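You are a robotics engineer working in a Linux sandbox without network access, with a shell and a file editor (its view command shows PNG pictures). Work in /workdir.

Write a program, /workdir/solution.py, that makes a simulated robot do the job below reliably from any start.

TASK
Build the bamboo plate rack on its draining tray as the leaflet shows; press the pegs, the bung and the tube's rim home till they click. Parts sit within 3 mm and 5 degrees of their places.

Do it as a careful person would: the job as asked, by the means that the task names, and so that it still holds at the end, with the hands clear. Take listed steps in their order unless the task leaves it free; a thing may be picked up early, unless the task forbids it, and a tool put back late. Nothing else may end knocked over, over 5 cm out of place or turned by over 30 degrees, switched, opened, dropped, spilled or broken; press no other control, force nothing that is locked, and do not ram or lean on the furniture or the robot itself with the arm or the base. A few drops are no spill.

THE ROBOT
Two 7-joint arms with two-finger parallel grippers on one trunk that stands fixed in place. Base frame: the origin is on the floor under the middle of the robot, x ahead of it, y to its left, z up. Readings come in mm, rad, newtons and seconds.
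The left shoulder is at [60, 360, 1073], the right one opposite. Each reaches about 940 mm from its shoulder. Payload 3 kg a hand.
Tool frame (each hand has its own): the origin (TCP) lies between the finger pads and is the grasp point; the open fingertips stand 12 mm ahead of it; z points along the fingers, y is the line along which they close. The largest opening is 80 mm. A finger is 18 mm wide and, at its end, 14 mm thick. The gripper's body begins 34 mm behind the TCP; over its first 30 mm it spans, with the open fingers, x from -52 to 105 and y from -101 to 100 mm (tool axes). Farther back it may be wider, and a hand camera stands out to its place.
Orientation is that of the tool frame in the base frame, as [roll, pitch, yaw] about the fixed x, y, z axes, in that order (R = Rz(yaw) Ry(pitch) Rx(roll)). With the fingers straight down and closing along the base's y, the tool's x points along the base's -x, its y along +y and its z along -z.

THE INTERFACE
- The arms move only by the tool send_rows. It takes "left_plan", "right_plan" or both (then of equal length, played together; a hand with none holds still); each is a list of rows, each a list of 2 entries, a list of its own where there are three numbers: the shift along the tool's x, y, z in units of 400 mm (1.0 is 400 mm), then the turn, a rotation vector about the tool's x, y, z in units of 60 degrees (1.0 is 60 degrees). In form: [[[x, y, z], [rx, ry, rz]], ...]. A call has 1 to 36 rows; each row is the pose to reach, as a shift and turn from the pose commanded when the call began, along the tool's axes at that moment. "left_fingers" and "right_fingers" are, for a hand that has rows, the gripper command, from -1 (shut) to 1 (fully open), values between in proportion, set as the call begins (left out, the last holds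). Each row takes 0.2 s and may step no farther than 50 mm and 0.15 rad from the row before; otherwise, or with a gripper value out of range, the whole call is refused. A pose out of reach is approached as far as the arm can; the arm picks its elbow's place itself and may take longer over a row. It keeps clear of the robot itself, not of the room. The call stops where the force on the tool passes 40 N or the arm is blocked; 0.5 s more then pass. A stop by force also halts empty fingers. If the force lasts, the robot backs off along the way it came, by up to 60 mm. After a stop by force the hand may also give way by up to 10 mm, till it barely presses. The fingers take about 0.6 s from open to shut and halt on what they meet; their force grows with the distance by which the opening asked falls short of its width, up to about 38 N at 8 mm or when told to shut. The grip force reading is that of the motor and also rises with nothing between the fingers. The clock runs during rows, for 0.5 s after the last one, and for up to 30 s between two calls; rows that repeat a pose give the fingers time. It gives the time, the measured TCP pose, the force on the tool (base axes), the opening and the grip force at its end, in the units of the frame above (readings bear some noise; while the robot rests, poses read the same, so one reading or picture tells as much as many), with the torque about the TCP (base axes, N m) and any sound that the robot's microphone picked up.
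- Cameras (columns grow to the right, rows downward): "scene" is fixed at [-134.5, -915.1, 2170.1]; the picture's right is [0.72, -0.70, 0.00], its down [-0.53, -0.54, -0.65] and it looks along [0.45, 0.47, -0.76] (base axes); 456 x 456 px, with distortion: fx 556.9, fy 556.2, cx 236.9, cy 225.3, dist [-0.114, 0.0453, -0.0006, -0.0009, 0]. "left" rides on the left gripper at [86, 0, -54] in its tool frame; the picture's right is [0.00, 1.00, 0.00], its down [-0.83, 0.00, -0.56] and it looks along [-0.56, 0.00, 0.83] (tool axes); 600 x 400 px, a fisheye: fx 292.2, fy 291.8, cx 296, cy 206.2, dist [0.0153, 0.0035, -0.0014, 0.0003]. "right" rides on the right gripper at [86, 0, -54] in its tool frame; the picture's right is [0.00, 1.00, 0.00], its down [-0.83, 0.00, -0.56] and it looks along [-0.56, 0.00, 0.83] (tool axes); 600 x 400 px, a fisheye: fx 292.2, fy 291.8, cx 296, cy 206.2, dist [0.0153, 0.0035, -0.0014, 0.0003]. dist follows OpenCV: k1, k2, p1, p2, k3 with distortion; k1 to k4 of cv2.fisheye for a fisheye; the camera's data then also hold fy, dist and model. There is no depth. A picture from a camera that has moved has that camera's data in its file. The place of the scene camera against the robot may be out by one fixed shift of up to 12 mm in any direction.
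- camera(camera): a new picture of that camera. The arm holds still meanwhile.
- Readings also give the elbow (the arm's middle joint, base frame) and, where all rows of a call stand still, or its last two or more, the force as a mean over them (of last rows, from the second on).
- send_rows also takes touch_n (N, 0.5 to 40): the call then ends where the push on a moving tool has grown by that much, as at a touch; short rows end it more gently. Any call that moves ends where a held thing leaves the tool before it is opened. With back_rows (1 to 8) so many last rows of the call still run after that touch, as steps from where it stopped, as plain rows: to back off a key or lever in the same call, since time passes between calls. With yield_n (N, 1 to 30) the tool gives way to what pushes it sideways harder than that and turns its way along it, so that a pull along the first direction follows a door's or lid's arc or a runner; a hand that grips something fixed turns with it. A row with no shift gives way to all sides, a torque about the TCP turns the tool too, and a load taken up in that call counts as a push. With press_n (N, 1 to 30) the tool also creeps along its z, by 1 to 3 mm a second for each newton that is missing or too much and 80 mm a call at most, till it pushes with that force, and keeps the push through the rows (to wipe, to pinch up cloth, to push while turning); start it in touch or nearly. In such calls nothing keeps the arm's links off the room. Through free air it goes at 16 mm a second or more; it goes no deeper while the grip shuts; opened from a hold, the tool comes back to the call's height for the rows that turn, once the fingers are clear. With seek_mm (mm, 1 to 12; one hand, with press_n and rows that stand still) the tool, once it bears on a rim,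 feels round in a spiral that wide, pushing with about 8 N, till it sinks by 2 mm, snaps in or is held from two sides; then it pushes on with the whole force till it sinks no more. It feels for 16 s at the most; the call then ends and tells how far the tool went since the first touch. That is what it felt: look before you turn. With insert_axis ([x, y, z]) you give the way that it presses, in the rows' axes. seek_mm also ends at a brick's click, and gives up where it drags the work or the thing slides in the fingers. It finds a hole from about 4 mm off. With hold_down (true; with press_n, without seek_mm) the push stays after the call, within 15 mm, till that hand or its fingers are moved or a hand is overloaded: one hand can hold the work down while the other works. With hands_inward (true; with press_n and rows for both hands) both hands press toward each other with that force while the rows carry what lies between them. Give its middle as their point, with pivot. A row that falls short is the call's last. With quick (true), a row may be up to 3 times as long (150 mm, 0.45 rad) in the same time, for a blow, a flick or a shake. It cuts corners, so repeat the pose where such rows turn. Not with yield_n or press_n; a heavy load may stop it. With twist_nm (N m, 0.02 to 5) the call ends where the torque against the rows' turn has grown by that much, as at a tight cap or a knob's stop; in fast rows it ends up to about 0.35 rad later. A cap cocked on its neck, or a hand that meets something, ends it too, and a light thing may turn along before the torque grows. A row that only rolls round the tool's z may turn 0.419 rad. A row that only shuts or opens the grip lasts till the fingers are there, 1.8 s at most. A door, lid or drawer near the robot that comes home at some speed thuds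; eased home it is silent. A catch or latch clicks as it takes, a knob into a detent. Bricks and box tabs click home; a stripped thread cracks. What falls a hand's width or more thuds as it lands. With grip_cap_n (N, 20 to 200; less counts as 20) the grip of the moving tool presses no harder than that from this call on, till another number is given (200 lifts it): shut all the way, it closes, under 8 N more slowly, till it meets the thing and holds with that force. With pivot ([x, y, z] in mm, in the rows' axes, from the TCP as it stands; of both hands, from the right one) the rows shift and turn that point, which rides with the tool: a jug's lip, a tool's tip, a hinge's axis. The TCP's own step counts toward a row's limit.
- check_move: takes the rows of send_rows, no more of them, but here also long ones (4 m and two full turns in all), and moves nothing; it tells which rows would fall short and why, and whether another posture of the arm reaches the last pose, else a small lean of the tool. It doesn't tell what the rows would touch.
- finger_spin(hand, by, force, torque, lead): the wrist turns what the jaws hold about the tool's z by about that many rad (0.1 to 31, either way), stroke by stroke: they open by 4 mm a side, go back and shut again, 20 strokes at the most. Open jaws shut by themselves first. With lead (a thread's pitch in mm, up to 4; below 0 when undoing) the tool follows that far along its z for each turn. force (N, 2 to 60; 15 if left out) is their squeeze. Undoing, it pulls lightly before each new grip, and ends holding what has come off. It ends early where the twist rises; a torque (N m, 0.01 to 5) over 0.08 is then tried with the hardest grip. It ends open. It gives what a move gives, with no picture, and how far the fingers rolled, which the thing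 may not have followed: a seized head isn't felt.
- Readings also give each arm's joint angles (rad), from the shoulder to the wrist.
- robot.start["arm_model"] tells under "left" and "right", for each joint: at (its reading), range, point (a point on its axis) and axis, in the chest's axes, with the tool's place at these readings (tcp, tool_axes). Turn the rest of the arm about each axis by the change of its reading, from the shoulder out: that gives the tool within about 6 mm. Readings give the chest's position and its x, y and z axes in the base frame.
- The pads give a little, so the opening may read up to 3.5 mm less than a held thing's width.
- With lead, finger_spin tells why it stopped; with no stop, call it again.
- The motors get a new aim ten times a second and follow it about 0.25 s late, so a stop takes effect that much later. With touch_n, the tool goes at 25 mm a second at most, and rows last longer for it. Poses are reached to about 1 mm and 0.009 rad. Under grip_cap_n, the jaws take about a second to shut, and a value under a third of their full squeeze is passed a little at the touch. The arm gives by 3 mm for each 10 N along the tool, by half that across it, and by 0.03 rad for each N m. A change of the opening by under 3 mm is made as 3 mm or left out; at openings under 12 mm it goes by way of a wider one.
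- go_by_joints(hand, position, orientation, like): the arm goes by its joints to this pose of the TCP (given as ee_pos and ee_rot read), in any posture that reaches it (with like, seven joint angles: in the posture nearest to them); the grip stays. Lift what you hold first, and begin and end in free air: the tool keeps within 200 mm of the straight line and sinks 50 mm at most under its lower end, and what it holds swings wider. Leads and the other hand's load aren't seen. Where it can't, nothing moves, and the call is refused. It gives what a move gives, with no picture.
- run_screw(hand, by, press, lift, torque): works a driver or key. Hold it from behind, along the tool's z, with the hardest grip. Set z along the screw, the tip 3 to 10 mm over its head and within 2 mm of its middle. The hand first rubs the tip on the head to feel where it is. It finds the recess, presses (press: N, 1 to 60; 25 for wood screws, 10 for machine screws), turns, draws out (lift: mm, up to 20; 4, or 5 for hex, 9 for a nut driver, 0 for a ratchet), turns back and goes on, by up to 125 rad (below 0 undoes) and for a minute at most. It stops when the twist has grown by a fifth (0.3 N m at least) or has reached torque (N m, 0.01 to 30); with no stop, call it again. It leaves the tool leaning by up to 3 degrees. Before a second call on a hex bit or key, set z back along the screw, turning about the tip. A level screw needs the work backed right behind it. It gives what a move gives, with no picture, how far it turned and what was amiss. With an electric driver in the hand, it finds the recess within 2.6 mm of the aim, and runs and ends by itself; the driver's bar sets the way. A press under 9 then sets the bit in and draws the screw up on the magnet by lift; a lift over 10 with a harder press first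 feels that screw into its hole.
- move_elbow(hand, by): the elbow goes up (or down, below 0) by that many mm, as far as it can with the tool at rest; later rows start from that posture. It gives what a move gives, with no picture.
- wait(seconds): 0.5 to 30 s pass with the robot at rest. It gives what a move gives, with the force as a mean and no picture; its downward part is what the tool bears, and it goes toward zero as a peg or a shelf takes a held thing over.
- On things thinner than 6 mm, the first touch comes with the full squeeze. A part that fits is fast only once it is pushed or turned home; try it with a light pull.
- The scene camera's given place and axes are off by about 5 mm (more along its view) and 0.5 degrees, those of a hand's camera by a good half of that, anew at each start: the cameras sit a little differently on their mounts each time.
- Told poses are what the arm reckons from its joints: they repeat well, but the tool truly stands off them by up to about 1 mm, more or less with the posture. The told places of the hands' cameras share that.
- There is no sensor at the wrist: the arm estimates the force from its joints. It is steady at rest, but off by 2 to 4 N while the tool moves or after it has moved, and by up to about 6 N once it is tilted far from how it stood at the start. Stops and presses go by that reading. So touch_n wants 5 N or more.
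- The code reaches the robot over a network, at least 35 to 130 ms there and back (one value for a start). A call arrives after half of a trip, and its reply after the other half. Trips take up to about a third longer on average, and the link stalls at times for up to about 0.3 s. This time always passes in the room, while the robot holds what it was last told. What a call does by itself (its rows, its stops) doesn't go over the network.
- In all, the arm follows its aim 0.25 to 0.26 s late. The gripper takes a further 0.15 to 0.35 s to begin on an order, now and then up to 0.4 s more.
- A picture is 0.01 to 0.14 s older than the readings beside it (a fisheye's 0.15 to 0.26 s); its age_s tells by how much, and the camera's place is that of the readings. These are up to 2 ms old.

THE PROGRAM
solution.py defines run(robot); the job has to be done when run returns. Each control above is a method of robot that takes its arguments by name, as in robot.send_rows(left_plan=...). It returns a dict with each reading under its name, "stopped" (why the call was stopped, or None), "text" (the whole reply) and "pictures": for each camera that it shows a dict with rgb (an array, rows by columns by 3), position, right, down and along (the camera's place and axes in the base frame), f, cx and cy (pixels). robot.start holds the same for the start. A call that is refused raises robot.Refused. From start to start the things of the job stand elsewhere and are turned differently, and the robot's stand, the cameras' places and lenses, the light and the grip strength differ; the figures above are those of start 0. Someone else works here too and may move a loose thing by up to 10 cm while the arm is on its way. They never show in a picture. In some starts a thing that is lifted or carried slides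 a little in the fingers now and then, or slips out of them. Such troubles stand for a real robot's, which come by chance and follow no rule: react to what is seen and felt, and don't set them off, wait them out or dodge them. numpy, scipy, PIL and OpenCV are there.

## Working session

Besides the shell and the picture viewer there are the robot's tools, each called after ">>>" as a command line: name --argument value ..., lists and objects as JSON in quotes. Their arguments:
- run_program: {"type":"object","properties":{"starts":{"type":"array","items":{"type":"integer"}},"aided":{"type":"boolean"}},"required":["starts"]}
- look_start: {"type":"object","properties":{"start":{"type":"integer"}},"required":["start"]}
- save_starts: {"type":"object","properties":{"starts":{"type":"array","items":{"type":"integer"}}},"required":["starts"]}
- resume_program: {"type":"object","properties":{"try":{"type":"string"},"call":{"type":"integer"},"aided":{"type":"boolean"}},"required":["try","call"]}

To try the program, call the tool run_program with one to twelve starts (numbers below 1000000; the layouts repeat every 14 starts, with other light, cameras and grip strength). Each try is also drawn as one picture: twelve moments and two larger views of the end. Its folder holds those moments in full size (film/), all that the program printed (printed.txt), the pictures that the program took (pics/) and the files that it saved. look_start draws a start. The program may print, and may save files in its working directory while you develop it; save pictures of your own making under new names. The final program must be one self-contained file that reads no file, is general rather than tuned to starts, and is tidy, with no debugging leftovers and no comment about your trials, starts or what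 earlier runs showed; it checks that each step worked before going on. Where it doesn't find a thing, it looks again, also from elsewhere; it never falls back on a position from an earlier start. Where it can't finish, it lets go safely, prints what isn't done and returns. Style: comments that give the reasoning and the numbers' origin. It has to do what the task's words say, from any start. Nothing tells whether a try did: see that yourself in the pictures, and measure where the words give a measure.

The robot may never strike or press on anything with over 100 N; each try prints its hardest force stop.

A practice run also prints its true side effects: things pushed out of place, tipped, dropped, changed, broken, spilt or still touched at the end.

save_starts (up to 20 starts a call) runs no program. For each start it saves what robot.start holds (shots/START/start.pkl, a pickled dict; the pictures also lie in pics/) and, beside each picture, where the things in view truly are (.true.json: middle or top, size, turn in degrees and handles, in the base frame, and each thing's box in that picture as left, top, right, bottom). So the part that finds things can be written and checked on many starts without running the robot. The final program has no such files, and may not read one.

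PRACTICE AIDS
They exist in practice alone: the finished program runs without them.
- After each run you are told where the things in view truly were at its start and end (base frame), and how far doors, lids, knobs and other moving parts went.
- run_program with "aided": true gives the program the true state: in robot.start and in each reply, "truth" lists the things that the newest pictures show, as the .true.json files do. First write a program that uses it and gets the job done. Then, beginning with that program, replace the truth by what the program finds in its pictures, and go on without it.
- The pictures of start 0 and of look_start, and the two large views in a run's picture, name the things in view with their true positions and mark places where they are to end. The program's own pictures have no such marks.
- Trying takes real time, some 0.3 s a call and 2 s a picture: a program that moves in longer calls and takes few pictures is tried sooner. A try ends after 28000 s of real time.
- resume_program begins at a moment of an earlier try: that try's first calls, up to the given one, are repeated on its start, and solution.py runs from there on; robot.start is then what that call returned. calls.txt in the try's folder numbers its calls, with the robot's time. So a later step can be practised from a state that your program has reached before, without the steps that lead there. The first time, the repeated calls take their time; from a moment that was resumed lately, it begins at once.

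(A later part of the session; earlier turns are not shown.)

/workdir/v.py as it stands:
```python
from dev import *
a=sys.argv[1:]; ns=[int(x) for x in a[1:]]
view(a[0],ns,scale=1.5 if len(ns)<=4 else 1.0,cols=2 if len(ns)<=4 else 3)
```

>>> run_program --starts '[16,22,24,26]'

```text
start 16: the program ran to its end; ended at 1574 s after 728 calls; force stops 0; side effects: none; picture: runs/032_start16/film.png
truly, at the start (base frame, mm): draining tray middle [762.0, -68.0, 751.0], turned -91.0 degrees; rack foot middle [601.0, 42.0, 752.0], turned -105.0 degrees; rack rail middle [754.0, 314.0, 751.0], turned 0.0 degrees; rack foot middle [833.0, 207.0, 752.0], turned 55.0 degrees; rack rail middle [731.0, 464.0, 751.0], turned -19.0 degrees; drain sieve middle [580.0, -150.0, 744.0], turned 30.0 degrees; chopstick tube middle [629.0, -369.0, 792.0], turned -37.0 degrees; rack peg middle [740.0, -285.0, 784.0], turned -91.0 degrees; rack peg middle [784.0, -285.0, 784.0], turned -91.0 degrees; rack peg middle [828.0, -286.0, 784.0], turned -91.0 degrees; rack peg middle [872.0, -287.0, 784.0], turned -91.0 degrees; rack peg middle [916.0, -287.0, 784.0], turned -91.0 degrees; rack peg middle [739.0, -328.0, 784.0], turned -91.0 degrees; rack peg middle [783.0, -329.0, 784.0], turned -91.0 degrees; rack peg middle [827.0, -330.0, 784.0], turned -91.0 degrees; rack peg middle [871.0, -331.0, 784.0], turned -91.0 degrees
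truly, at the end (base frame, mm): draining tray middle [763.0, -68.0, 751.0], turned -91.0 degrees; rack foot middle [765.0, 65.0, 756.0], turned 179.0 degrees; rack rail middle [725.0, -30.0, 765.0], turned -91.0 degrees; rack foot middle [761.0, -127.0, 756.0], turned -1.0 degrees; rack rail middle [801.0, -32.0, 765.0], turned -91.0 degrees; drain sieve middle [711.0, -244.0, 753.0], turned 39.0 degrees; chopstick tube middle [629.0, -369.0, 792.0], turned -37.0 degrees; rack peg middle [700.0, -520.0, 746.0], turned -30.0 degrees; rack peg middle [783.0, -286.0, 784.0], turned -91.0 degrees; rack peg middle [827.0, -286.0, 784.0], turned -91.0 degrees; rack peg middle [724.0, -66.0, 804.0], turned 59.0 degrees; rack peg middle [724.0, -102.0, 804.0], turned 61.0 degrees; rack peg middle [726.0, 42.0, 804.0], turned -92.0 degrees; rack peg middle [726.0, 6.0, 804.0], turned -76.0 degrees; rack peg middle [725.0, -30.0, 804.0], turned -77.0 degrees; rack peg middle [871.0, -331.0, 784.0], turned -91.0 degrees
gave up: the arm fell short of its way
Not finished: the sieve is nowhere to be seen. Still to be fitted: tube x 1, rim x 1, sieve x 1, peg x 5

start 22: the program ran to its end; ended at 1932 s after 933 calls; force stops 0; side effects: none; picture: runs/032_start22/film.png
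truly, at the start (base frame, mm): draining tray middle [758.0, 36.0, 751.0], turned -91.0 degrees; rack foot middle [849.0, 274.0, 752.0], turned -6.0 degrees; rack rail middle [786.0, 376.0, 751.0], turned 1.0 degrees; rack foot middle [650.0, 332.0, 752.0], turned -4.0 degrees; rack rail middle [703.0, 469.0, 751.0], turned 17.0 degrees; drain sieve middle [699.0, -350.0, 744.0], turned -119.0 degrees; chopstick tube middle [819.0, -418.0, 792.0], turned 54.0 degrees; rack peg middle [672.0, -173.0, 784.0], turned -90.0 degrees; rack peg middle [716.0, -173.0, 784.0], turned -90.0 degrees; rack peg middle [760.0, -173.0, 784.0], turned -90.0 degrees; rack peg middle [804.0, -173.0, 784.0], turned -90.0 degrees; rack peg middle [848.0, -173.0, 784.0], turned -90.0 degrees; rack peg middle [672.0, -217.0, 784.0], turned -90.0 degrees; rack peg middle [716.0, -217.0, 784.0], turned -90.0 degrees; rack peg middle [760.0, -217.0, 784.0], turned -90.0 degrees; rack peg middle [804.0, -217.0, 784.0], turned -90.0 degrees
truly, at the end (base frame, mm): draining tray middle [755.0, 20.0, 751.0], turned -92.0 degrees; rack foot middle [754.0, -37.0, 756.0], turned -2.0 degrees; rack rail middle [885.0, 293.0, 751.0], turned -73.0 degrees; rack foot middle [767.0, 154.0, 759.0], turned 178.0 degrees; rack rail middle [722.0, 60.0, 766.0], turned -94.0 degrees; drain sieve middle [736.0, -196.0, 775.0], turned 20.0 degrees; chopstick tube middle [819.0, -418.0, 792.0], turned 54.0 degrees; rack peg middle [862.0, 361.0, 790.0], turned -45.0 degrees; rack peg middle [716.0, -169.0, 784.0], turned -88.0 degrees; rack peg middle [760.0, -173.0, 784.0], turned -90.0 degrees; rack peg middle [804.0, -173.0, 784.0], turned -90.0 degrees; rack peg middle [848.0, -173.0, 784.0],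 turned -90.0 degrees; rack peg middle [672.0, -217.0, 784.0], turned -90.0 degrees; rack peg middle [713.0, -217.0, 784.0], turned -90.0 degrees; rack peg middle [763.0, -217.0, 784.0], turned -90.0 degrees; rack peg middle [804.0, -217.0, 784.0], turned -90.0 degrees
gave up: the peg is nowhere to be seen
gave up: the peg is nowhere to be seen
Not finished: no hand can take the sieve. Still to be fitted: tube x 1, rim x 1, sieve x 1, peg x 10

start 24: the program ran to its end; ended at 1505 s after 705 calls; force stops 0; side effects: none; picture: runs/032_start24/film.png
truly, at the start (base frame, mm): draining tray middle [788.0, 2.0, 751.0], turned -78.0 degrees; rack foot middle [774.0, 240.0, 752.0], turned 3.0 degrees; rack rail middle [690.0, 491.0, 751.0], turned -17.0 degrees; rack foot middle [615.0, 227.0, 752.0], turned -80.0 degrees; rack rail middle [820.0, 343.0, 751.0], turned 170.0 degrees; drain sieve middle [603.0, -461.0, 744.0], turned 57.0 degrees; chopstick tube middle [844.0, -416.0, 792.0], turned -60.0 degrees; rack peg middle [636.0, -227.0, 784.0], turned -92.0 degrees; rack peg middle [680.0, -228.0, 784.0], turned -92.0 degrees; rack peg middle [724.0, -230.0, 784.0], turned -92.0 degrees; rack peg middle [768.0, -231.0, 784.0], turned -92.0 degrees; rack peg middle [812.0, -232.0, 784.0], turned -92.0 degrees; rack peg middle [635.0, -271.0, 784.0], turned -92.0 degrees; rack peg middle [679.0, -272.0, 784.0], turned -92.0 degrees; rack peg middle [723.0, -274.0, 784.0], turned -92.0 degrees; rack peg middle [767.0, -275.0, 784.0], turned -92.0 degrees
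truly, at the end (base frame, mm): draining tray middle [789.0, 3.0, 751.0], turned -78.0 degrees; rack foot middle [761.0, 134.0, 756.0], turned 12.0 degrees; rack rail middle [818.0, 48.0, 765.0], turned -78.0 degrees; rack foot middle [801.0, -54.0, 756.0], turned -168.0 degrees; rack rail middle [743.0, 32.0, 765.0], turned -78.0 degrees; chopstick tube middle [848.0, -110.0, 805.0], turned -24.0 degrees; rack peg middle [803.0, 119.0, 804.0], turned -63.0 degrees; rack peg middle [810.0, 83.0, 804.0], turned -3.0 degrees; rack peg middle [818.0, 48.0, 804.0], turned -2.0 degrees; rack peg middle [825.0, 13.0, 804.0], turned -61.0 degrees; rack peg middle [833.0, -22.0, 804.0], turned -18.0 degrees; rack peg middle [728.0, 102.0, 804.0], turned -93.0 degrees; rack peg middle [736.0, 67.0, 804.0], turned -93.0 degrees; rack peg middle [743.0, 32.0, 804.0], turned -93.0 degrees; rack peg middle [751.0, -3.0, 804.0], turned -93.0 degrees; rack peg middle [758.0, -39.0, 804.0], turned -93.0 degrees
The rack is built.

start 26: the program ran to its end; ended at 1813 s after 743 calls; force stops 1, the hardest at 40 N; side effects: none; picture: runs/032_start26/film.png
truly, at the start (base frame, mm): draining tray middle [764.0, 93.0, 751.0], turned -8.0 degrees; rack foot middle [636.0, 330.0, 752.0], turned -16.0 degrees; rack rail middle [816.0, 408.0, 751.0], turned -177.0 degrees; rack foot middle [876.0, 313.0, 752.0], turned 165.0 degrees; rack rail middle [797.0, 484.0, 751.0], turned 15.0 degrees; drain sieve middle [921.0, -418.0, 744.0], turned -144.0 degrees; chopstick tube middle [957.0, -329.0, 792.0], turned 111.0 degrees; rack peg middle [670.0, -199.0, 784.0], turned -92.0 degrees; rack peg middle [714.0, -201.0, 784.0], turned -92.0 degrees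; rack peg middle [758.0, -203.0, 784.0], turned -92.0 degrees; rack peg middle [802.0, -204.0, 784.0], turned -92.0 degrees; rack peg middle [845.0, -206.0, 784.0], turned -92.0 degrees; rack peg middle [668.0, -243.0, 784.0], turned -92.0 degrees; rack peg middle [712.0, -245.0, 784.0], turned -92.0 degrees; rack peg middle [756.0, -247.0, 784.0], turned -92.0 degrees; rack peg middle [800.0, -248.0, 784.0], turned -92.0 degrees
truly, at the end (base frame, mm): draining tray middle [731.0, 92.0, 751.0], turned -8.0 degrees; rack foot middle [597.0, 111.0, 756.0], turned -98.0 degrees; rack rail middle [698.0, 135.0, 765.0], turned -8.0 degrees; rack foot middle [787.0, 84.0, 756.0], turned 82.0 degrees; rack rail middle [687.0, 60.0, 765.0], turned 172.0 degrees; drain sieve middle [780.0, -297.0, 744.0], turned -164.0 degrees; chopstick tube middle [957.0, -329.0, 792.0], turned 111.0 degrees; rack peg middle [626.0, 145.0, 804.0], turned -69.0 degrees; rack peg middle [722.0, 55.0, 804.0], turned -83.0 degrees; rack peg middle [698.0, 135.0, 804.0], turned -38.0 degrees; rack peg middle [733.0, 130.0, 804.0], turned -38.0 degrees; rack peg middle [769.0, 125.0, 804.0], turned -68.0 degrees; rack peg middle [758.0, 50.0, 804.0], turned -83.0 degrees; rack peg middle [662.0, 140.0, 804.0], turned -83.0 degrees; rack peg middle [687.0, 60.0, 804.0], turned -112.0 degrees; rack peg middle [651.0, 65.0, 804.0], turned -98.0 degrees
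Not finished: the sieve can't be brought to its place. Still to be fitted: tube x 1, rim x 1, sieve x 1
```

```bash
cd /workdir && sed -i "s/print(f.split('\/')\[-2\],' | '.join(' '.join(c) for c in out))/print(f.split('\/')[-2],re.sub(r'( \\\\| pe[LR] 1[12]\\\\.\\\\d [4-7]\\\\.\\\\d !15)+',lambda m:' | pe*%d'%m.group(0).count('pe'),' | '.join(' '.join(c) for c in out).replace(' slipped out of the fingers',' slip').replace('the ','')))/" st && ./st 032
```

```text
032_start16 buR DROP <bung slip> {[ 636.45 -295.82 750. ] [-0. -0. 1.] pic48} DRAGbung (right [135. 27. 0.] [ 638.26 -297.64 774.78] [-23.49 8.55 0. ]) {[ 625.68 -290.15 753.5 ] [ 0. -0. -1.] pic61} | buR>rest down-0.48 {[ 660.07 -563.71 749.74] [-0.8 0.01 0.59] pic86} | buR>rest <arm fell short of its way> {[ 660.16 -563.72 749.74] [-0.8 0.01 0.59] pic99} | buR>rest <arm fell short of its way> {[ 660.06 -563.65 749.74] [-0.8 0.01 0.59] pic112} | buR>rest <arm fell short of its way> {[ 660.01 -563.78 749.74] [-0.8 0.01 0.59] pic125} | buR>rest <arm fell short of its way> {[ 660.01 -563.65 749.74] [-0.8 0.01 0.59] pic138} | buR>rest down0.14 {[ 859.07 -480.94 750. ] [0. 0. 1.] pic161} | buR 8.2 2.8 !24 | foL DROP <foot slip> {[712.1 80.12 764.26] [0. 0. 1.] pic200} | foL 5.2 -0.4 (1.0 0.96) | foL <foot slip> {[761.62 -99.89 757.91] [0. 0.34 0.94] pic235} | foR 0.3 (0.7 0.93) | raL 0.6 (1.3 0.95) | raL DROP <rail slip> {[731.04 173.57 751.01] [ 0. -0. 1.] pic287} DRAGrail (left [-0. -0. 0.] [731.04 173.57 774. ] [25. 0. 0.]) {[748.78 172.8 751.01] [ 0. -0. 1.] pic302} | raL 0.7 (0.6 0.82) | peR DROP <peg slip> {[ 733.94 -173.74 749.96] [ 1. -0.04 -0. ] pic336} | peR>rest down-0.73 {[ 699.63 -521.22 746.46] [ 1. -0.04 -0. ] pic358} | peR>rest <arm fell short of its way> {[ 699.37 -521.39 746.46] [ 1. -0.04 -0. ]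 pic371} | peR>rest <arm fell short of its way> {[ 699.35 -521.64 746.46] [ 1. -0.04 -0. ] pic384} | peR>rest <arm fell short of its way> {[ 699.5 -521.38 746.46] [ 1. -0.04 -0. ] pic397} | peR>rest <arm fell short of its way> {[ 699.48 -521.41 746.46] [ 1. -0.04 -0. ] pic410} | peR>rest <arm fell short of its way> {[ 699.41 -521.22 746.46] [ 1. -0.04 -0. ] pic423} | peR>rest <arm fell short of its way> <GAVE UP arm fell short of its way> | pe*3 | peR 12.1 11.4 7.3 !24 | peR 12.0 11.4 10.0 ~0.41 !15 | siR DROP <sieve slip> {LOST [ 725.97 -216.89 744.61] [-0. 0. 1.] pic545} {LOST [ 725.97 -216.89 744.61] [-0. 0. 1.] pic571} <sieve is nowhere to be seen> {LOST [ 725.97 -216.89 744.61] [-0. 0. 1.] pic580} <arm fell short of its way> {LOST [ 725.97 -216.89 744.61] [-0. 0. 1.] pic593} {LOST [ 725.97 -216.89 744.61] [-0. 0. 1.] pic619} <sieve is nowhere to be seen> {LOST [ 725.97 -216.89 744.61] [-0. 0. 1.] pic628} {LOST [ 725.97 -216.89 744.61] [-0. 0. 1.] pic654} <sieve is nowhere to be seen> {LOST [ 725.97 -216.89 744.61] [-0. 0. 1.] pic663} {LOST [ 725.97 -216.89 744.61] [-0. 0. 1.] pic690} <sieve is nowhere to be seen> {LOST [ 725.97 -216.89 744.61] [-0. 0. 1.] pic699} {LOST [ 725.97 -216.89 744.61] [-0. 0. 1.] pic725} <sieve is nowhere to be seen>
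032_start22 buR DROP <bung slip> {[ 720.44 -268.94 750.02] [0. 0. 1.] pic48} | buR <arm fell short of its way> {[ 720.57 -269.08 750.02] [0. 0. 1.] pic61} | buR <arm fell short of its way> {[ 720.56 -269.21 750.02] [0. 0. 1.] pic74} | buR 2.6 !24 | foL DROP <foot slip> {[743.03 172.36 759.79] [ 0.06 -0.04 1. ] pic114} | foL 3.0 2.8 2.6 (3.2 0.89) | foL DROP <foot slip> {[792.04 108.72 759.3 ] [0.07 0.03 1. ] pic153} DRAGfoot (left [-180. 27. 0.] [867.45 111.32 791.22] [-4.34 24.62 0. ]) {[782.41 110.66 759.52] [ 0.06 -0.01 1. ] pic166} | foL -0.4 (0.8 0.97) | raL 4.0 (4.7 0.90) <rail does not sit right> {[799.29 72.7 764.52] [-0. -0. 1.] pic203} | raL DROP <rail slip> {[680.46 410.33 751.01] [-0. 0. 1.] pic223} DRAGrail (left [15. 0. 0.] [680.46 410.33 774. ] [25. 0. 0.]) {[703.72 411.09 751.01] [-0. 0. 1.] pic240} | raL SLID-3.69 9.2 8.6 14.7 9.5 7.7 9.7 <tray is not where it was> SLID-4.27 down0.25 {[760.51 33.99 751.25] [-0. -0. 1.] pic280} | raL 1.5 (1.5 0.79) | peL 9.4 19.3 7.8 <peg does not go in> down8.41 {LOST [860. 360. 779.25] [-0. 0. 1.] pic343} {LOST [860. 360. 779.25] [-0. 0. 1.] pic369} <peg is nowhere to be seen> {LOST [860. 360. 779.25] [-0. 0. 1.] pic378} {LOST [860. 360. 779.25] [-0. 0. 1.] pic404} <peg is nowhere to be seen> {LOST [860. 360. 779.25] [-0. 0. 1.] pic413} {LOST [860. 360. 779.25] [-0. 0. 1.] pic439} <peg is nowhere to be seen> {LOST [860. 360. 779.25] [-0. 0. 1.] pic448} {LOST [860. 360. 779.25] [-0. 0. 1.] pic474} <peg is nowhere to be seen> {LOST [860. 360. 779.25] [-0. 0. 1.] pic483} {LOST [860. 360. 779.25] [-0. 0. 1.] pic509} <peg is nowhere to be seen> {LOST [860. 360. 779.25] [-0. 0. 1.] pic518} {LOST [860. 360. 779.25] [-0. 0. 1.] pic545} <peg is nowhere to be seen> <GAVE UP peg is nowhere to be seen> | peL <peg is not where it was>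 {LOST [860. 360. 779.25] [-0. 0. 1.] pic557} {LOST [860. 360. 779.25] [-0. 0. 1.] pic583} <peg is nowhere to be seen> {LOST [860. 360. 779.25] [-0. 0. 1.] pic592} {LOST [860. 360. 779.25] [-0. 0. 1.] pic618} <peg is nowhere to be seen> {LOST [860. 360. 779.25] [-0. 0. 1.] pic627} {LOST [860. 360. 779.25] [-0. 0. 1.] pic653} <peg is nowhere to be seen> {LOST [860. 360. 779.25] [-0. 0. 1.] pic662} {LOST [860. 360. 779.25] [-0. 0. 1.] pic688} <peg is nowhere to be seen> {LOST [860. 360. 779.25] [-0. 0. 1.] pic697} {LOST [860. 360. 779.25] [-0. 0. 1.] pic723} <peg is nowhere to be seen> {LOST [860. 360. 779.25] [-0. 0. 1.] pic732} {LOST [860. 360. 779.25] [-0. 0. 1.] pic759} <peg is nowhere to be seen> <GAVE UP peg is nowhere to be seen> | siR DROP <sieve slip> {LOST [ 732.89 -197.32 744.6 ] [-0. -0. 1.] pic781} {LOST [ 732.89 -197.32 744.6 ] [-0. -0. 1.] pic807} <sieve is nowhere to be seen> {LOST [ 732.89 -197.32 744.6 ] [-0. -0. 1.] pic816} {LOST [ 732.89 -197.32 744.6 ] [-0. -0. 1.] pic842} <sieve is nowhere to be seen> {LOST [ 732.89 -197.32 744.6 ] [-0. -0. 1.] pic851} {LOST [ 732.89 -197.32 744.6 ] [-0. -0. 1.] pic877} <sieve is nowhere to be seen> {LOST [ 732.89 -197.32 744.6 ] [-0. -0. 1.] pic886} {LOST [ 732.89 -197.32 744.6 ] [-0. -0. 1.] pic912} <sieve is nowhere to be seen> {[ 735.97 -195.14 775.76] [-0.66 0.08 0.74] pic921} DRAGsieve None <no hand can take sieve> {[ 736.15 -194.54 775.76] [-0.66 0.08 0.74] pic930} DRAGsieve None <no hand can take sieve>
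032_start24 buR DROP <bung slip> {[ 622.28 -144.84 750. ] [ 0. -0. 1.] pic47} | buR 3.0 !24 | foL 0.7 (1.3 0.93) | foL DROP <foot slip> {[636.71 173.11 752. ] [-0. 0. 1.] pic97} DRAGfoot (left [30. -0. 0.] [636.71 173.11 776. ] [25. 0. 0.]) {[653.02 171.4 752. ] [0. 0. 1.] pic112} | foR 1.1 (0.8 0.87) | raL 2.5 (2.8 0.44) | raL DROP <rail slip> {[796.45 213.34 751. ] [-0. 1. 0.] pic162} | raL>rest down-0.73 {[742.78 358.16 751. ] [ 0. 1. -0.] pic183} | raL>rest down-0.09 {[737.63 318.2 853. ] [ 1. 0. -0.] pic204} | raL>rest down0.04 {[738.54 358.45 751.01] [ 0. -0. 1.] pic229} | raL 3.1 (9.1 0.88) <rail does not sit right> {[743.43 30.72 769.35] [0.04 0.03 1. ] pic252} | raR 6.7 6.6 6.3 0.1 (1.5 0.95) | pe*3 | peR DROP <peg slip> {[ 767.24 -233.45 782.75] [-0. -0. 1.] pic352} | peR <peg is not where it was> {[ 767.38 -233.34 782.75] [0. 0. 1.] pic363} | pe*7 | siR DROP <sieve slip> {[ 723.1 -303.29 755.06] [-0.46 0.04 0.89] pic505} | siR -1.0 poke-0.53 | tuR DROP <tube slip> {[ 837.43 -338.76 792.5 ] [0. 0. 1.] pic544} | tuR 8.7 8.9 8.8 9.0 8.9 8.7 9.2 9.3 9.2 9.7 9.2 9.3 9.6 9.6 9.7 9.6 9.1 9.2 9.0 9.4 9.4 9.2 9.6 9.6 9.4 9.5 8.7 10.1 9.6 9.2 9.4 9.5 <tube does not go in> down-0.75 {[ 859.65 -439.75 792.5 ] [-0. 0. 1.] pic645} | tuR 0.2 (1.1 0.90) | riR DROP <rim slip> {[ 647.48 -327.17 749.5 ] [-0. 0. 1.] pic680} | riR 4.8 !24
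032_start26 buL DROP <bung slip> {[ 578.98 -224.32 750. ] [-0. -0. 1.] pic52} PULL DRAGbung (right [15. 0. 0.] [ 578.99 -224.31 772. ] [25. 0. 0.]) {[ 591.24 -221.66 753.5 ] [-0. 0. -1.] pic81} | buL>rest <bung is not where it was> {[ 588.72 -222.27 749.05] [-0.73 0.1 0.67] pic99} | buR>rest down0.78 {[657.79 -79.21 750. ] [-0. 0. 1.] pic122} | buL 1.9 !24 | foL 0.2 (0.8 0.78) | foL DROP <foot slip> {[781.77 153.94 762.02] [ 0.09 -0.01 1. ] pic174} DRAGfoot (left [15. 0. 0.] [791.76 226.38 792.37] [-25. 0. 0.]) {[769.27 153.38 761.74] [ 0.09 -0.04 0.99] pic189} | foL 5.2 2.2 (2.5 0.82) | raL DROP <rail slip> {[761.82 272.81 751.01] [0. 0. 1.] pic224} | raL 0.2 (1.2 0.90) | raL DROP <rail slip> {[768.29 382.93 751.01] [-0. -0. 1.] pic259} DRAGrail (left [-150. -0. 0.] [768.29 382.93 774. ] [25. 0. 0.]) {[773.41 382.97 751.01] [-0. -0. 1.] pic272} | raL 0.6 (0.3 0.92) | peL 12.3 -0.2 | pe*7 | peR <peg slip> {[704.24 -45.82 779.25] [0. 0. 1.] pic451} | pe*2 | peR 33.3 11.8 5.0 !15 | siR>rest DROP <sieve slip> {[ 895.7 -380.47 744.5 ] [ 0. -0. -1.] pic536} DRAGsieve (right [165. 27. 0.] [ 898.18 -381.14 763.78] [-19.15 16.07 0. ]) {[ 876.98 -364.85 744.5 ] [ 0. -0. -1.] pic549} DRAGsieve (right [165. 20. 0.] [ 881.18 -365.98 763.35] [-23.49 8.55 0. ]) {[ 852.9 -355.67 744.5 ] [ 0. -0. -1.] pic562} DRAGsieve (right [135. 20. 0.] [ 855.98 -358.75 763.35] [12.5 21.65 0. ]) {[ 864.37 -334.05 744.5 ] [ 0. -0. -1.] pic575} DRAGsieve (right [135. 20. 0.] [ 867.45 -337.13 763.35] [-12.5 21.65 0. ]) {[ 852.76 -313.11 744.5 ] [ 0. -0. -1.] pic588} DRAGsieve (right [135. 20. 0.] [ 855.84 -316.19 763.35] [-23.49 8.55 0. ]) {[ 828.96 -304.28 744.5 ] [ 0. -0. -1.] pic601} DRAGsieve (right [ 0. -0. 0.] [ 828.96 -304.28 761. ] [-23.49 8.55 0. ]) {[ 806.12 -296.15 744.5 ] [ 0. -0. -1.] pic616}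 DRAGsieve (right [45. 0. 0.] [ 806.12 -296.15 761. ] [-25. 0. 0.]) {[ 781.95 -295.37 744.5 ] [ 0. -0. -1.] pic631} DRAGsieve (right [45. 0. 0.] [ 781.95 -295.37 761. ] [25. 0. 0.]) {[ 807.02 -296.79 744.5 ] [ 0. -0. -1.] pic646} DRAGsieve (right [45. 0. 0.] [ 807.02 -296.79 761. ] [-25. 0. 0.]) {[ 782.77 -296.32 744.5 ] [ 0. -0. -1.] pic661} DRAGsieve (right [45. 0. 0.] [ 782.77 -296.32 761. ] [25. 0. 0.]) {[ 807.19 -296.96 744.5 ] [ 0. -0. -1.] pic676} DRAGsieve (right [45. 0. 0.] [ 807.19 -296.96 761. ] [-25. 0. 0.]) {[ 782.07 -297.3 744.5 ] [ 0. -0. -1.] pic691} DRAGsieve (right [45. 0. 0.] [ 782.07 -297.3 761. ] [25. 0. 0.]) {[ 806.47 -297.63 744.5 ] [ 0. -0. -1.] pic706} DRAGsieve (right [45. 0. 0.] [ 806.47 -297.63 761. ] [-25. 0. 0.]) {[ 781.74 -297.73 744.5 ] [ 0. -0. -1.] pic721} DRAGsieve (right [45. 0. 0.] [ 781.74 -297.73 761. ] [25. 0. 0.]) {[ 805.58 -298.14 744.5 ] [ 0. -0. -1.] pic736} DRAGsieve (right [45. 0. 0.] [ 805.58 -298.14 761. ] [-25. 0. 0.])
```

```bash
cd /workdir && ./lg 032_start22 190 | sed -n '/found foot.*pic114/,/pic343/p' | grep -v "round\|trace\| view\|fits" | sed 's/ stops so far.*//; s/{.touch_n.: [0-9]*}//' | head -90
```

```text
found foot ((foot True)) [743.03 172.36 759.79] [0.06 -0.04 1. ] pic114
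plan foot left 0.50 [-14.29 3.43 2.14] [-181.28 0. -6. ] [15. -0. 20.] [762.6 170.2 755.5] [0. -0. 1.] True
refit foot True ([-0.63 1.1 0.08] [-0. 0. -0.02]) pic117
gripped 19.30 ([0.56 -0.06 -0.2 ] [-0.07 -0.33 -0.03])
refit tray True ([0.2 -0.56 0. ] [-0. -0. -0.07]) pic123
held foot 0.97 ([2.73 -0.27 -0.3 ] [-0.09 -0.21 -0.22]) pic123
sight foot ([0.24 0.05 -0.28] [-0.02 -0.06 -0.02]) ([0.06 -0.03 -0. ] [-0. 0. 0.02]) (0.97 62.27) (0.98 117.13) pic123
 #126 t284.2 send l n12  p[775.3 168.5 767.7] F[-1.9 -1.1 1.3] q3=0.24 gap19.3 row 10: TOUCH
tap foot 3.00 [0. 0.] [0.58 0.35]
 #128 t288.1 send l n12  p[774.7 168.5 767.5] F[-0.4 -1.6 0.6] q3=0.25 gap19.3 row 10: TOUCH
tap foot 2.76 [-0.55 0.51] [0.02 0.23]
 #130 t292.1 send l n12  p[776.4 167.1 767.3] F[-0.6 -0.4 0.2] q3=0.25 gap19.3 row 11: TOUCH
tap foot 2.61 [0.09 -1.06] [1.65 -1.12]
refit tray True ([0.44 0.33 0. ] [-0. -0. -0.05]) pic133
placed foot 3.22 ([0.52 0.09 0.99] [0.08 -1.64 0.33]) 0.89 pic133
plan foot left 0.24 [-6.24 -0. 0. ] [-1.32 0. -0. ] [-62. 0. 20.] [758.37 -22.47 755.5 ] [-0. -0. 1.] True
refit foot True ([0.62 -1.18 -0. ] [0. 0. -0.07]) pic136
gripped 19.30 ([0.05 -0.24 -0. ] [0.09 0.23 -0.09])
DROP foot 13 20 [795.71 113.44 794.82]
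SLIPPED foot [783.53 77.94 752. ]
TROUBLE the foot slipped out of the fingers
refit tray True ([-0.25 0.36 0. ] [0. 0. 0.04]) pic153
found foot ((foot True)) [792.04 108.72 759.3 ] [0.07 0.03 1. ] pic153
drag foot (left [-180. 27. 0.] [867.45 111.32 791.22] [-4.34 24.62 0. ])
refit tray True ([-0.09 -0.16 0. ] [-0. -0. 0.02]) pic166
found foot ((foot True)) [782.41 110.66 759.52] [0.06 -0.01 1. ] pic166
plan foot left 0.06 [-179.48 23.5 0.33] [-181.25 20. 0. ] [0. 0. 22.35] [758.64 -22.14 755.51] [-0. -0. 1.] True
refit foot True ([-0.55 -0.12 0.03] [0. -0. 0.02]) pic168
gripped 19.30 ([-0.38 -0.31 0.54] [-0.05 -0. 0.13])
refit tray True ([0. -0.04 0. ] [-0. 0. -0.06]) pic173
held foot 0.92 ([0.07 0.19 -0.45] [0.02 -0.15 -0.08]) pic173
sight foot ([0.04 0.02 -0.11] [0. -0.04 -0. ]) ([0.04 -0.01 -0. ] [0. 0. 0.]) (0.92 62.96) (0.95 162.62) pic173
tap foot -0.42 [0. 0.] [0.29 -0.24]
refit tray True ([0.25 0.15 0. ] [-0. 0. 0.04]) pic179
placed foot 0.80 ([-0.35 -0.03 -0.56] [0.07 -0.1 0.03]) 0.97 pic179
plan rail left 0.23 [0.34 0. 0. ] [-91.27 -0. -0. ] [-45. 0. 18.] [798.95 72.74 764.51] [0. -0. 1.] True
refit rail True ([-0.63 -1.3 -0. ] [0. 0. -0.03]) pic182
gripped 21.80 ([-0.64 0.2 0.8 ] [0.09 0.17 0.11])
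refit tray True ([0.65 -0.75 0. ] [-0. 0. 0.01]) pic188
held rail 0.81 ([-0.18 0.93 -0. ] [-0. -0.28 0.12]) pic188
sight rail ([-0. 0.16 -0.14] [-0. -0. 0.05]) ([0.02 0.01 0. ] [-0. 0. -0.05]) (0.79 117.78) (0.87 145.60) pic188
 #191 t429.2 send l n20  p[799.2 116. 775. ] F[-0.6 -1.8 0.3] q3=0.05 gap21.8 row 18: TOUCH
tap rail 3.99 [0. 0.] [0.91 -0.15]
refit tray True ([-0.1 0.16 0. ] [0. -0. 0.09]) pic194
placed rail 4.70 ([0.45 0.01 2.12] [-0.01 1.25 -0.21]) 0.90 pic194
TROUBLE the rail does not sit right
refit tray True ([-0.45 0.81 0. ] [0. 0. -0.13]) pic203
found rail ((rail True)) [799.29 72.7 764.52] [-0. -0. 1.] pic203
plan rail left 0.02 [16.4 -0. 0. ] [-91.38 0. -0. ] [0. 0. 18.] [723.31 74.53 764.52] [-0. -0. 1.] True
refit rail True ([-1.07 -1.01 0. ] [0. -0. 0.03]) pic206
gripped 21.80 ([-0.21 0.24 -0.5 ] [0.09 0. 0.12])
DROP rail 7 33 [684.97 418.95 773.51]
SLIPPED rail [674.16 386.78 751.24]
TROUBLE the rail slipped out of the fingers
found rail ((rail True)) [680.46 410.33 751.01] [-0. 0. 1.] pic223
drag rail (left [15. 0. 0.] [680.46 410.33 774. ] [25. 0. 0.])
 #227 t518.7 send l n10  p[680.7 410.2 774.2] F[-1.1 -0.6 0.9] q3=-1.14 gap0.0 row 5: TOUCH
found rail ((rail True)) [703.72 411.09 751.01] [-0. 0. 1.] pic240
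plan rail left 0.18 [-0.91 -0. -0. ] [-91.38 0. -0. ] [45. -0. 18.] [723.31 74.53 764.52] [0. 0. 1.] True
refit rail True ([-0.78 1.04 0. ] [-0. 0. -0.08]) pic243
gripped 21.80 ([0.09 -0.11 0. ] [-0.21 -0.17 -0.21])
refit tray True ([1.3 2.81 0. ] [-0. 0. -0.05]) pic249
held rail 0.80 ([2.15 -0.98 -3.69] [0.04 -4.16 0.14]) pic249
sight rail ([0.29 -0.38 -0.66] [0.01 -0.12 0.15]) ([-0.13 -0.5 0. ] [-0. -0. -1.02]) (0.83 126.43) (0.31 102.19) pic249
 #252 t574.3 send l n20  p[727.6 117.3 781.8] F[-1. -1. 0.7] q3=-0.79 gap21.8 row 11: TOUCH
tap rail 9.19 [0. 0.] [0.54 0.09]
 #254 t578.6 send l n20  p[726.6 118.3 781.6] F[-1.7 -1. 0.6] q3=-0.79 gap21.8 row 12: TOUCH
tap rail 8.62 [-0.55 0.51] [-0.72 1.25]
 #256 t582.0 send l n20  p[727.3 115.7 787.3] F[-0.2 -1.7 1.6] q3=-0.78 gap21.8 row 7: TOUCH
tap rail 14.68 [0.09 -1.06] [0.13 -1.51]
 #258 t586.4 send l n20  p[728.4 117.8 782. ] F[-0.3 -1.8 0.7] q3=-0.77 gap21.8 row 13: TOUCH
tap rail 9.46 [0.79 1.03] [1.07 0.56]
 #260 t590.7 send l n20  p[725.2 117.1 780.3] F[-0.9 -0.2 0.4] q3=-0.76 gap21.8 row 12: TOUCH
tap rail 7.68 [-1.48 -0.26] [-1.97 -0.11]
 #262 t595.3 send l n20  p[729.8 116.8 782. ] F[-0.7 -0.9 1.8] q3=-0.75 gap21.8 row 13: TOUCH
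tap rail 9.69 [1.41 -0.9 ] [2.64 -0.54]
refit tray False ([0. 0. 0.] [0. 0. 0.]) pic265
TROUBLE the tray is not where it was
held rail 0.90 ([1.84 1.19 -4.27] [-0. -5.12 -0.02]) pic268
 #269 t612.2 send l n19  p[735.8 361.3 758.5] F[-1.7 0.9 0.8] q3=-0.93 gap21.8 row 14: TOUCH
down rail 0.25 ([-0.89 -0.05 0.25] [-0.08 0.09 -0.26])
search tray (0.93 0.77 0.22 0.19 0.36 0.39)
found tray ((tray True)) [760.51 33.99 751.25] [-0. -0. 1.] pic280
plan rail left 0.18 [0. -0. 0.] [-91.47 0. -0. ] [-45. 0. 18.] [723.5 72.95 764.51] [0. 0. 1.] True
refit rail True ([-0.17 -0.11 0. ] [0. 0. -0.29]) pic283
gripped 21.80 ([0.07 0.31 -0.1 ] [0.09 0. 0.09])
refit tray True ([0.96 -0.22 0. ] [-0. 0. 0.04]) pic289
held rail 0.68 ([-0.02 -1.68 -0.58] [0.01 -0.15 -0.26]) pic289
sight rail ([-0.07 -0.1 -0.14] [0.05 0.12 -0. ]) ([-0.02 -0.09 0. ] [0. 0. -0.02]) (0.66 163.99) (0.75 121.80) pic289
 #292 t667.8 send l n20  p[721.5 27.5 773. ] F[-1.8 -0.8 0.8] q3=-0.80 gap21.8 row 19: TOUCH
```

```bash
cd /workdir && ./py v.py 032_start22 201 221 238 249 265 278; sed -n '/found rail.*pic203/,/^DROP rail/p' runs/032_start22/log.txt | cut -c1-200
```

```text
found rail ((rail True)) [799.29  72.7  764.52] [-0. -0.  1.] pic203
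plan rail left 0.02 [16.4 -0.   0. ] [-91.38   0.    -0.  ] [ 0.  0. 18.] [723.31  74.53 764.52] [-0. -0.  1.] True
   #204 t456.6 send l n20 {'fingers': 0.05} p[712.  315.3 890.8] F[-0.9 -1.6  0.7] q3=-0.26 gap41.9 
   #205 t459.9 send l n14 {'fingers': 0.05} p[704.9 469.5 803. ] F[-0.7 -1.3  0.2] q3=-0.40 gap41.9 
   fits rail ((0.82 271.58))
refit rail True ([-1.07 -1.01  0.  ] [ 0.   -0.    0.03]) pic206
   #207 t460.9 send l n2  p[704.  468.3 790.2] F[-0.9 -0.5  0. ] q3=-0.38 gap41.9 
   #208 t463.3 send l n9 {'touch_n': 10} p[704.5 468.2 758.3] F[ 0.2 -1.8  0.4] q3=-0.35 gap41.9 
   #209 t465.2 send l n5 {'fingers': -1.0} p[704.4 468.2 758.5] F[ 0.2 -2.   0.4] q3=-0.35 gap21.8 
gripped 21.80 ([-0.21  0.24 -0.5 ] [0.09 0.   0.12])
   view (0.30 0.14) 24.01 54.34
   view (0.30 0.16) 24.01 109.79
   #210 t468.3 send l n7  p[685.2 419.2 781. ] F[-2.  -1.1 -0.9] q3=-0.33 gap21.8 
DROP rail 7 33 [684.97 418.95 773.51]
```

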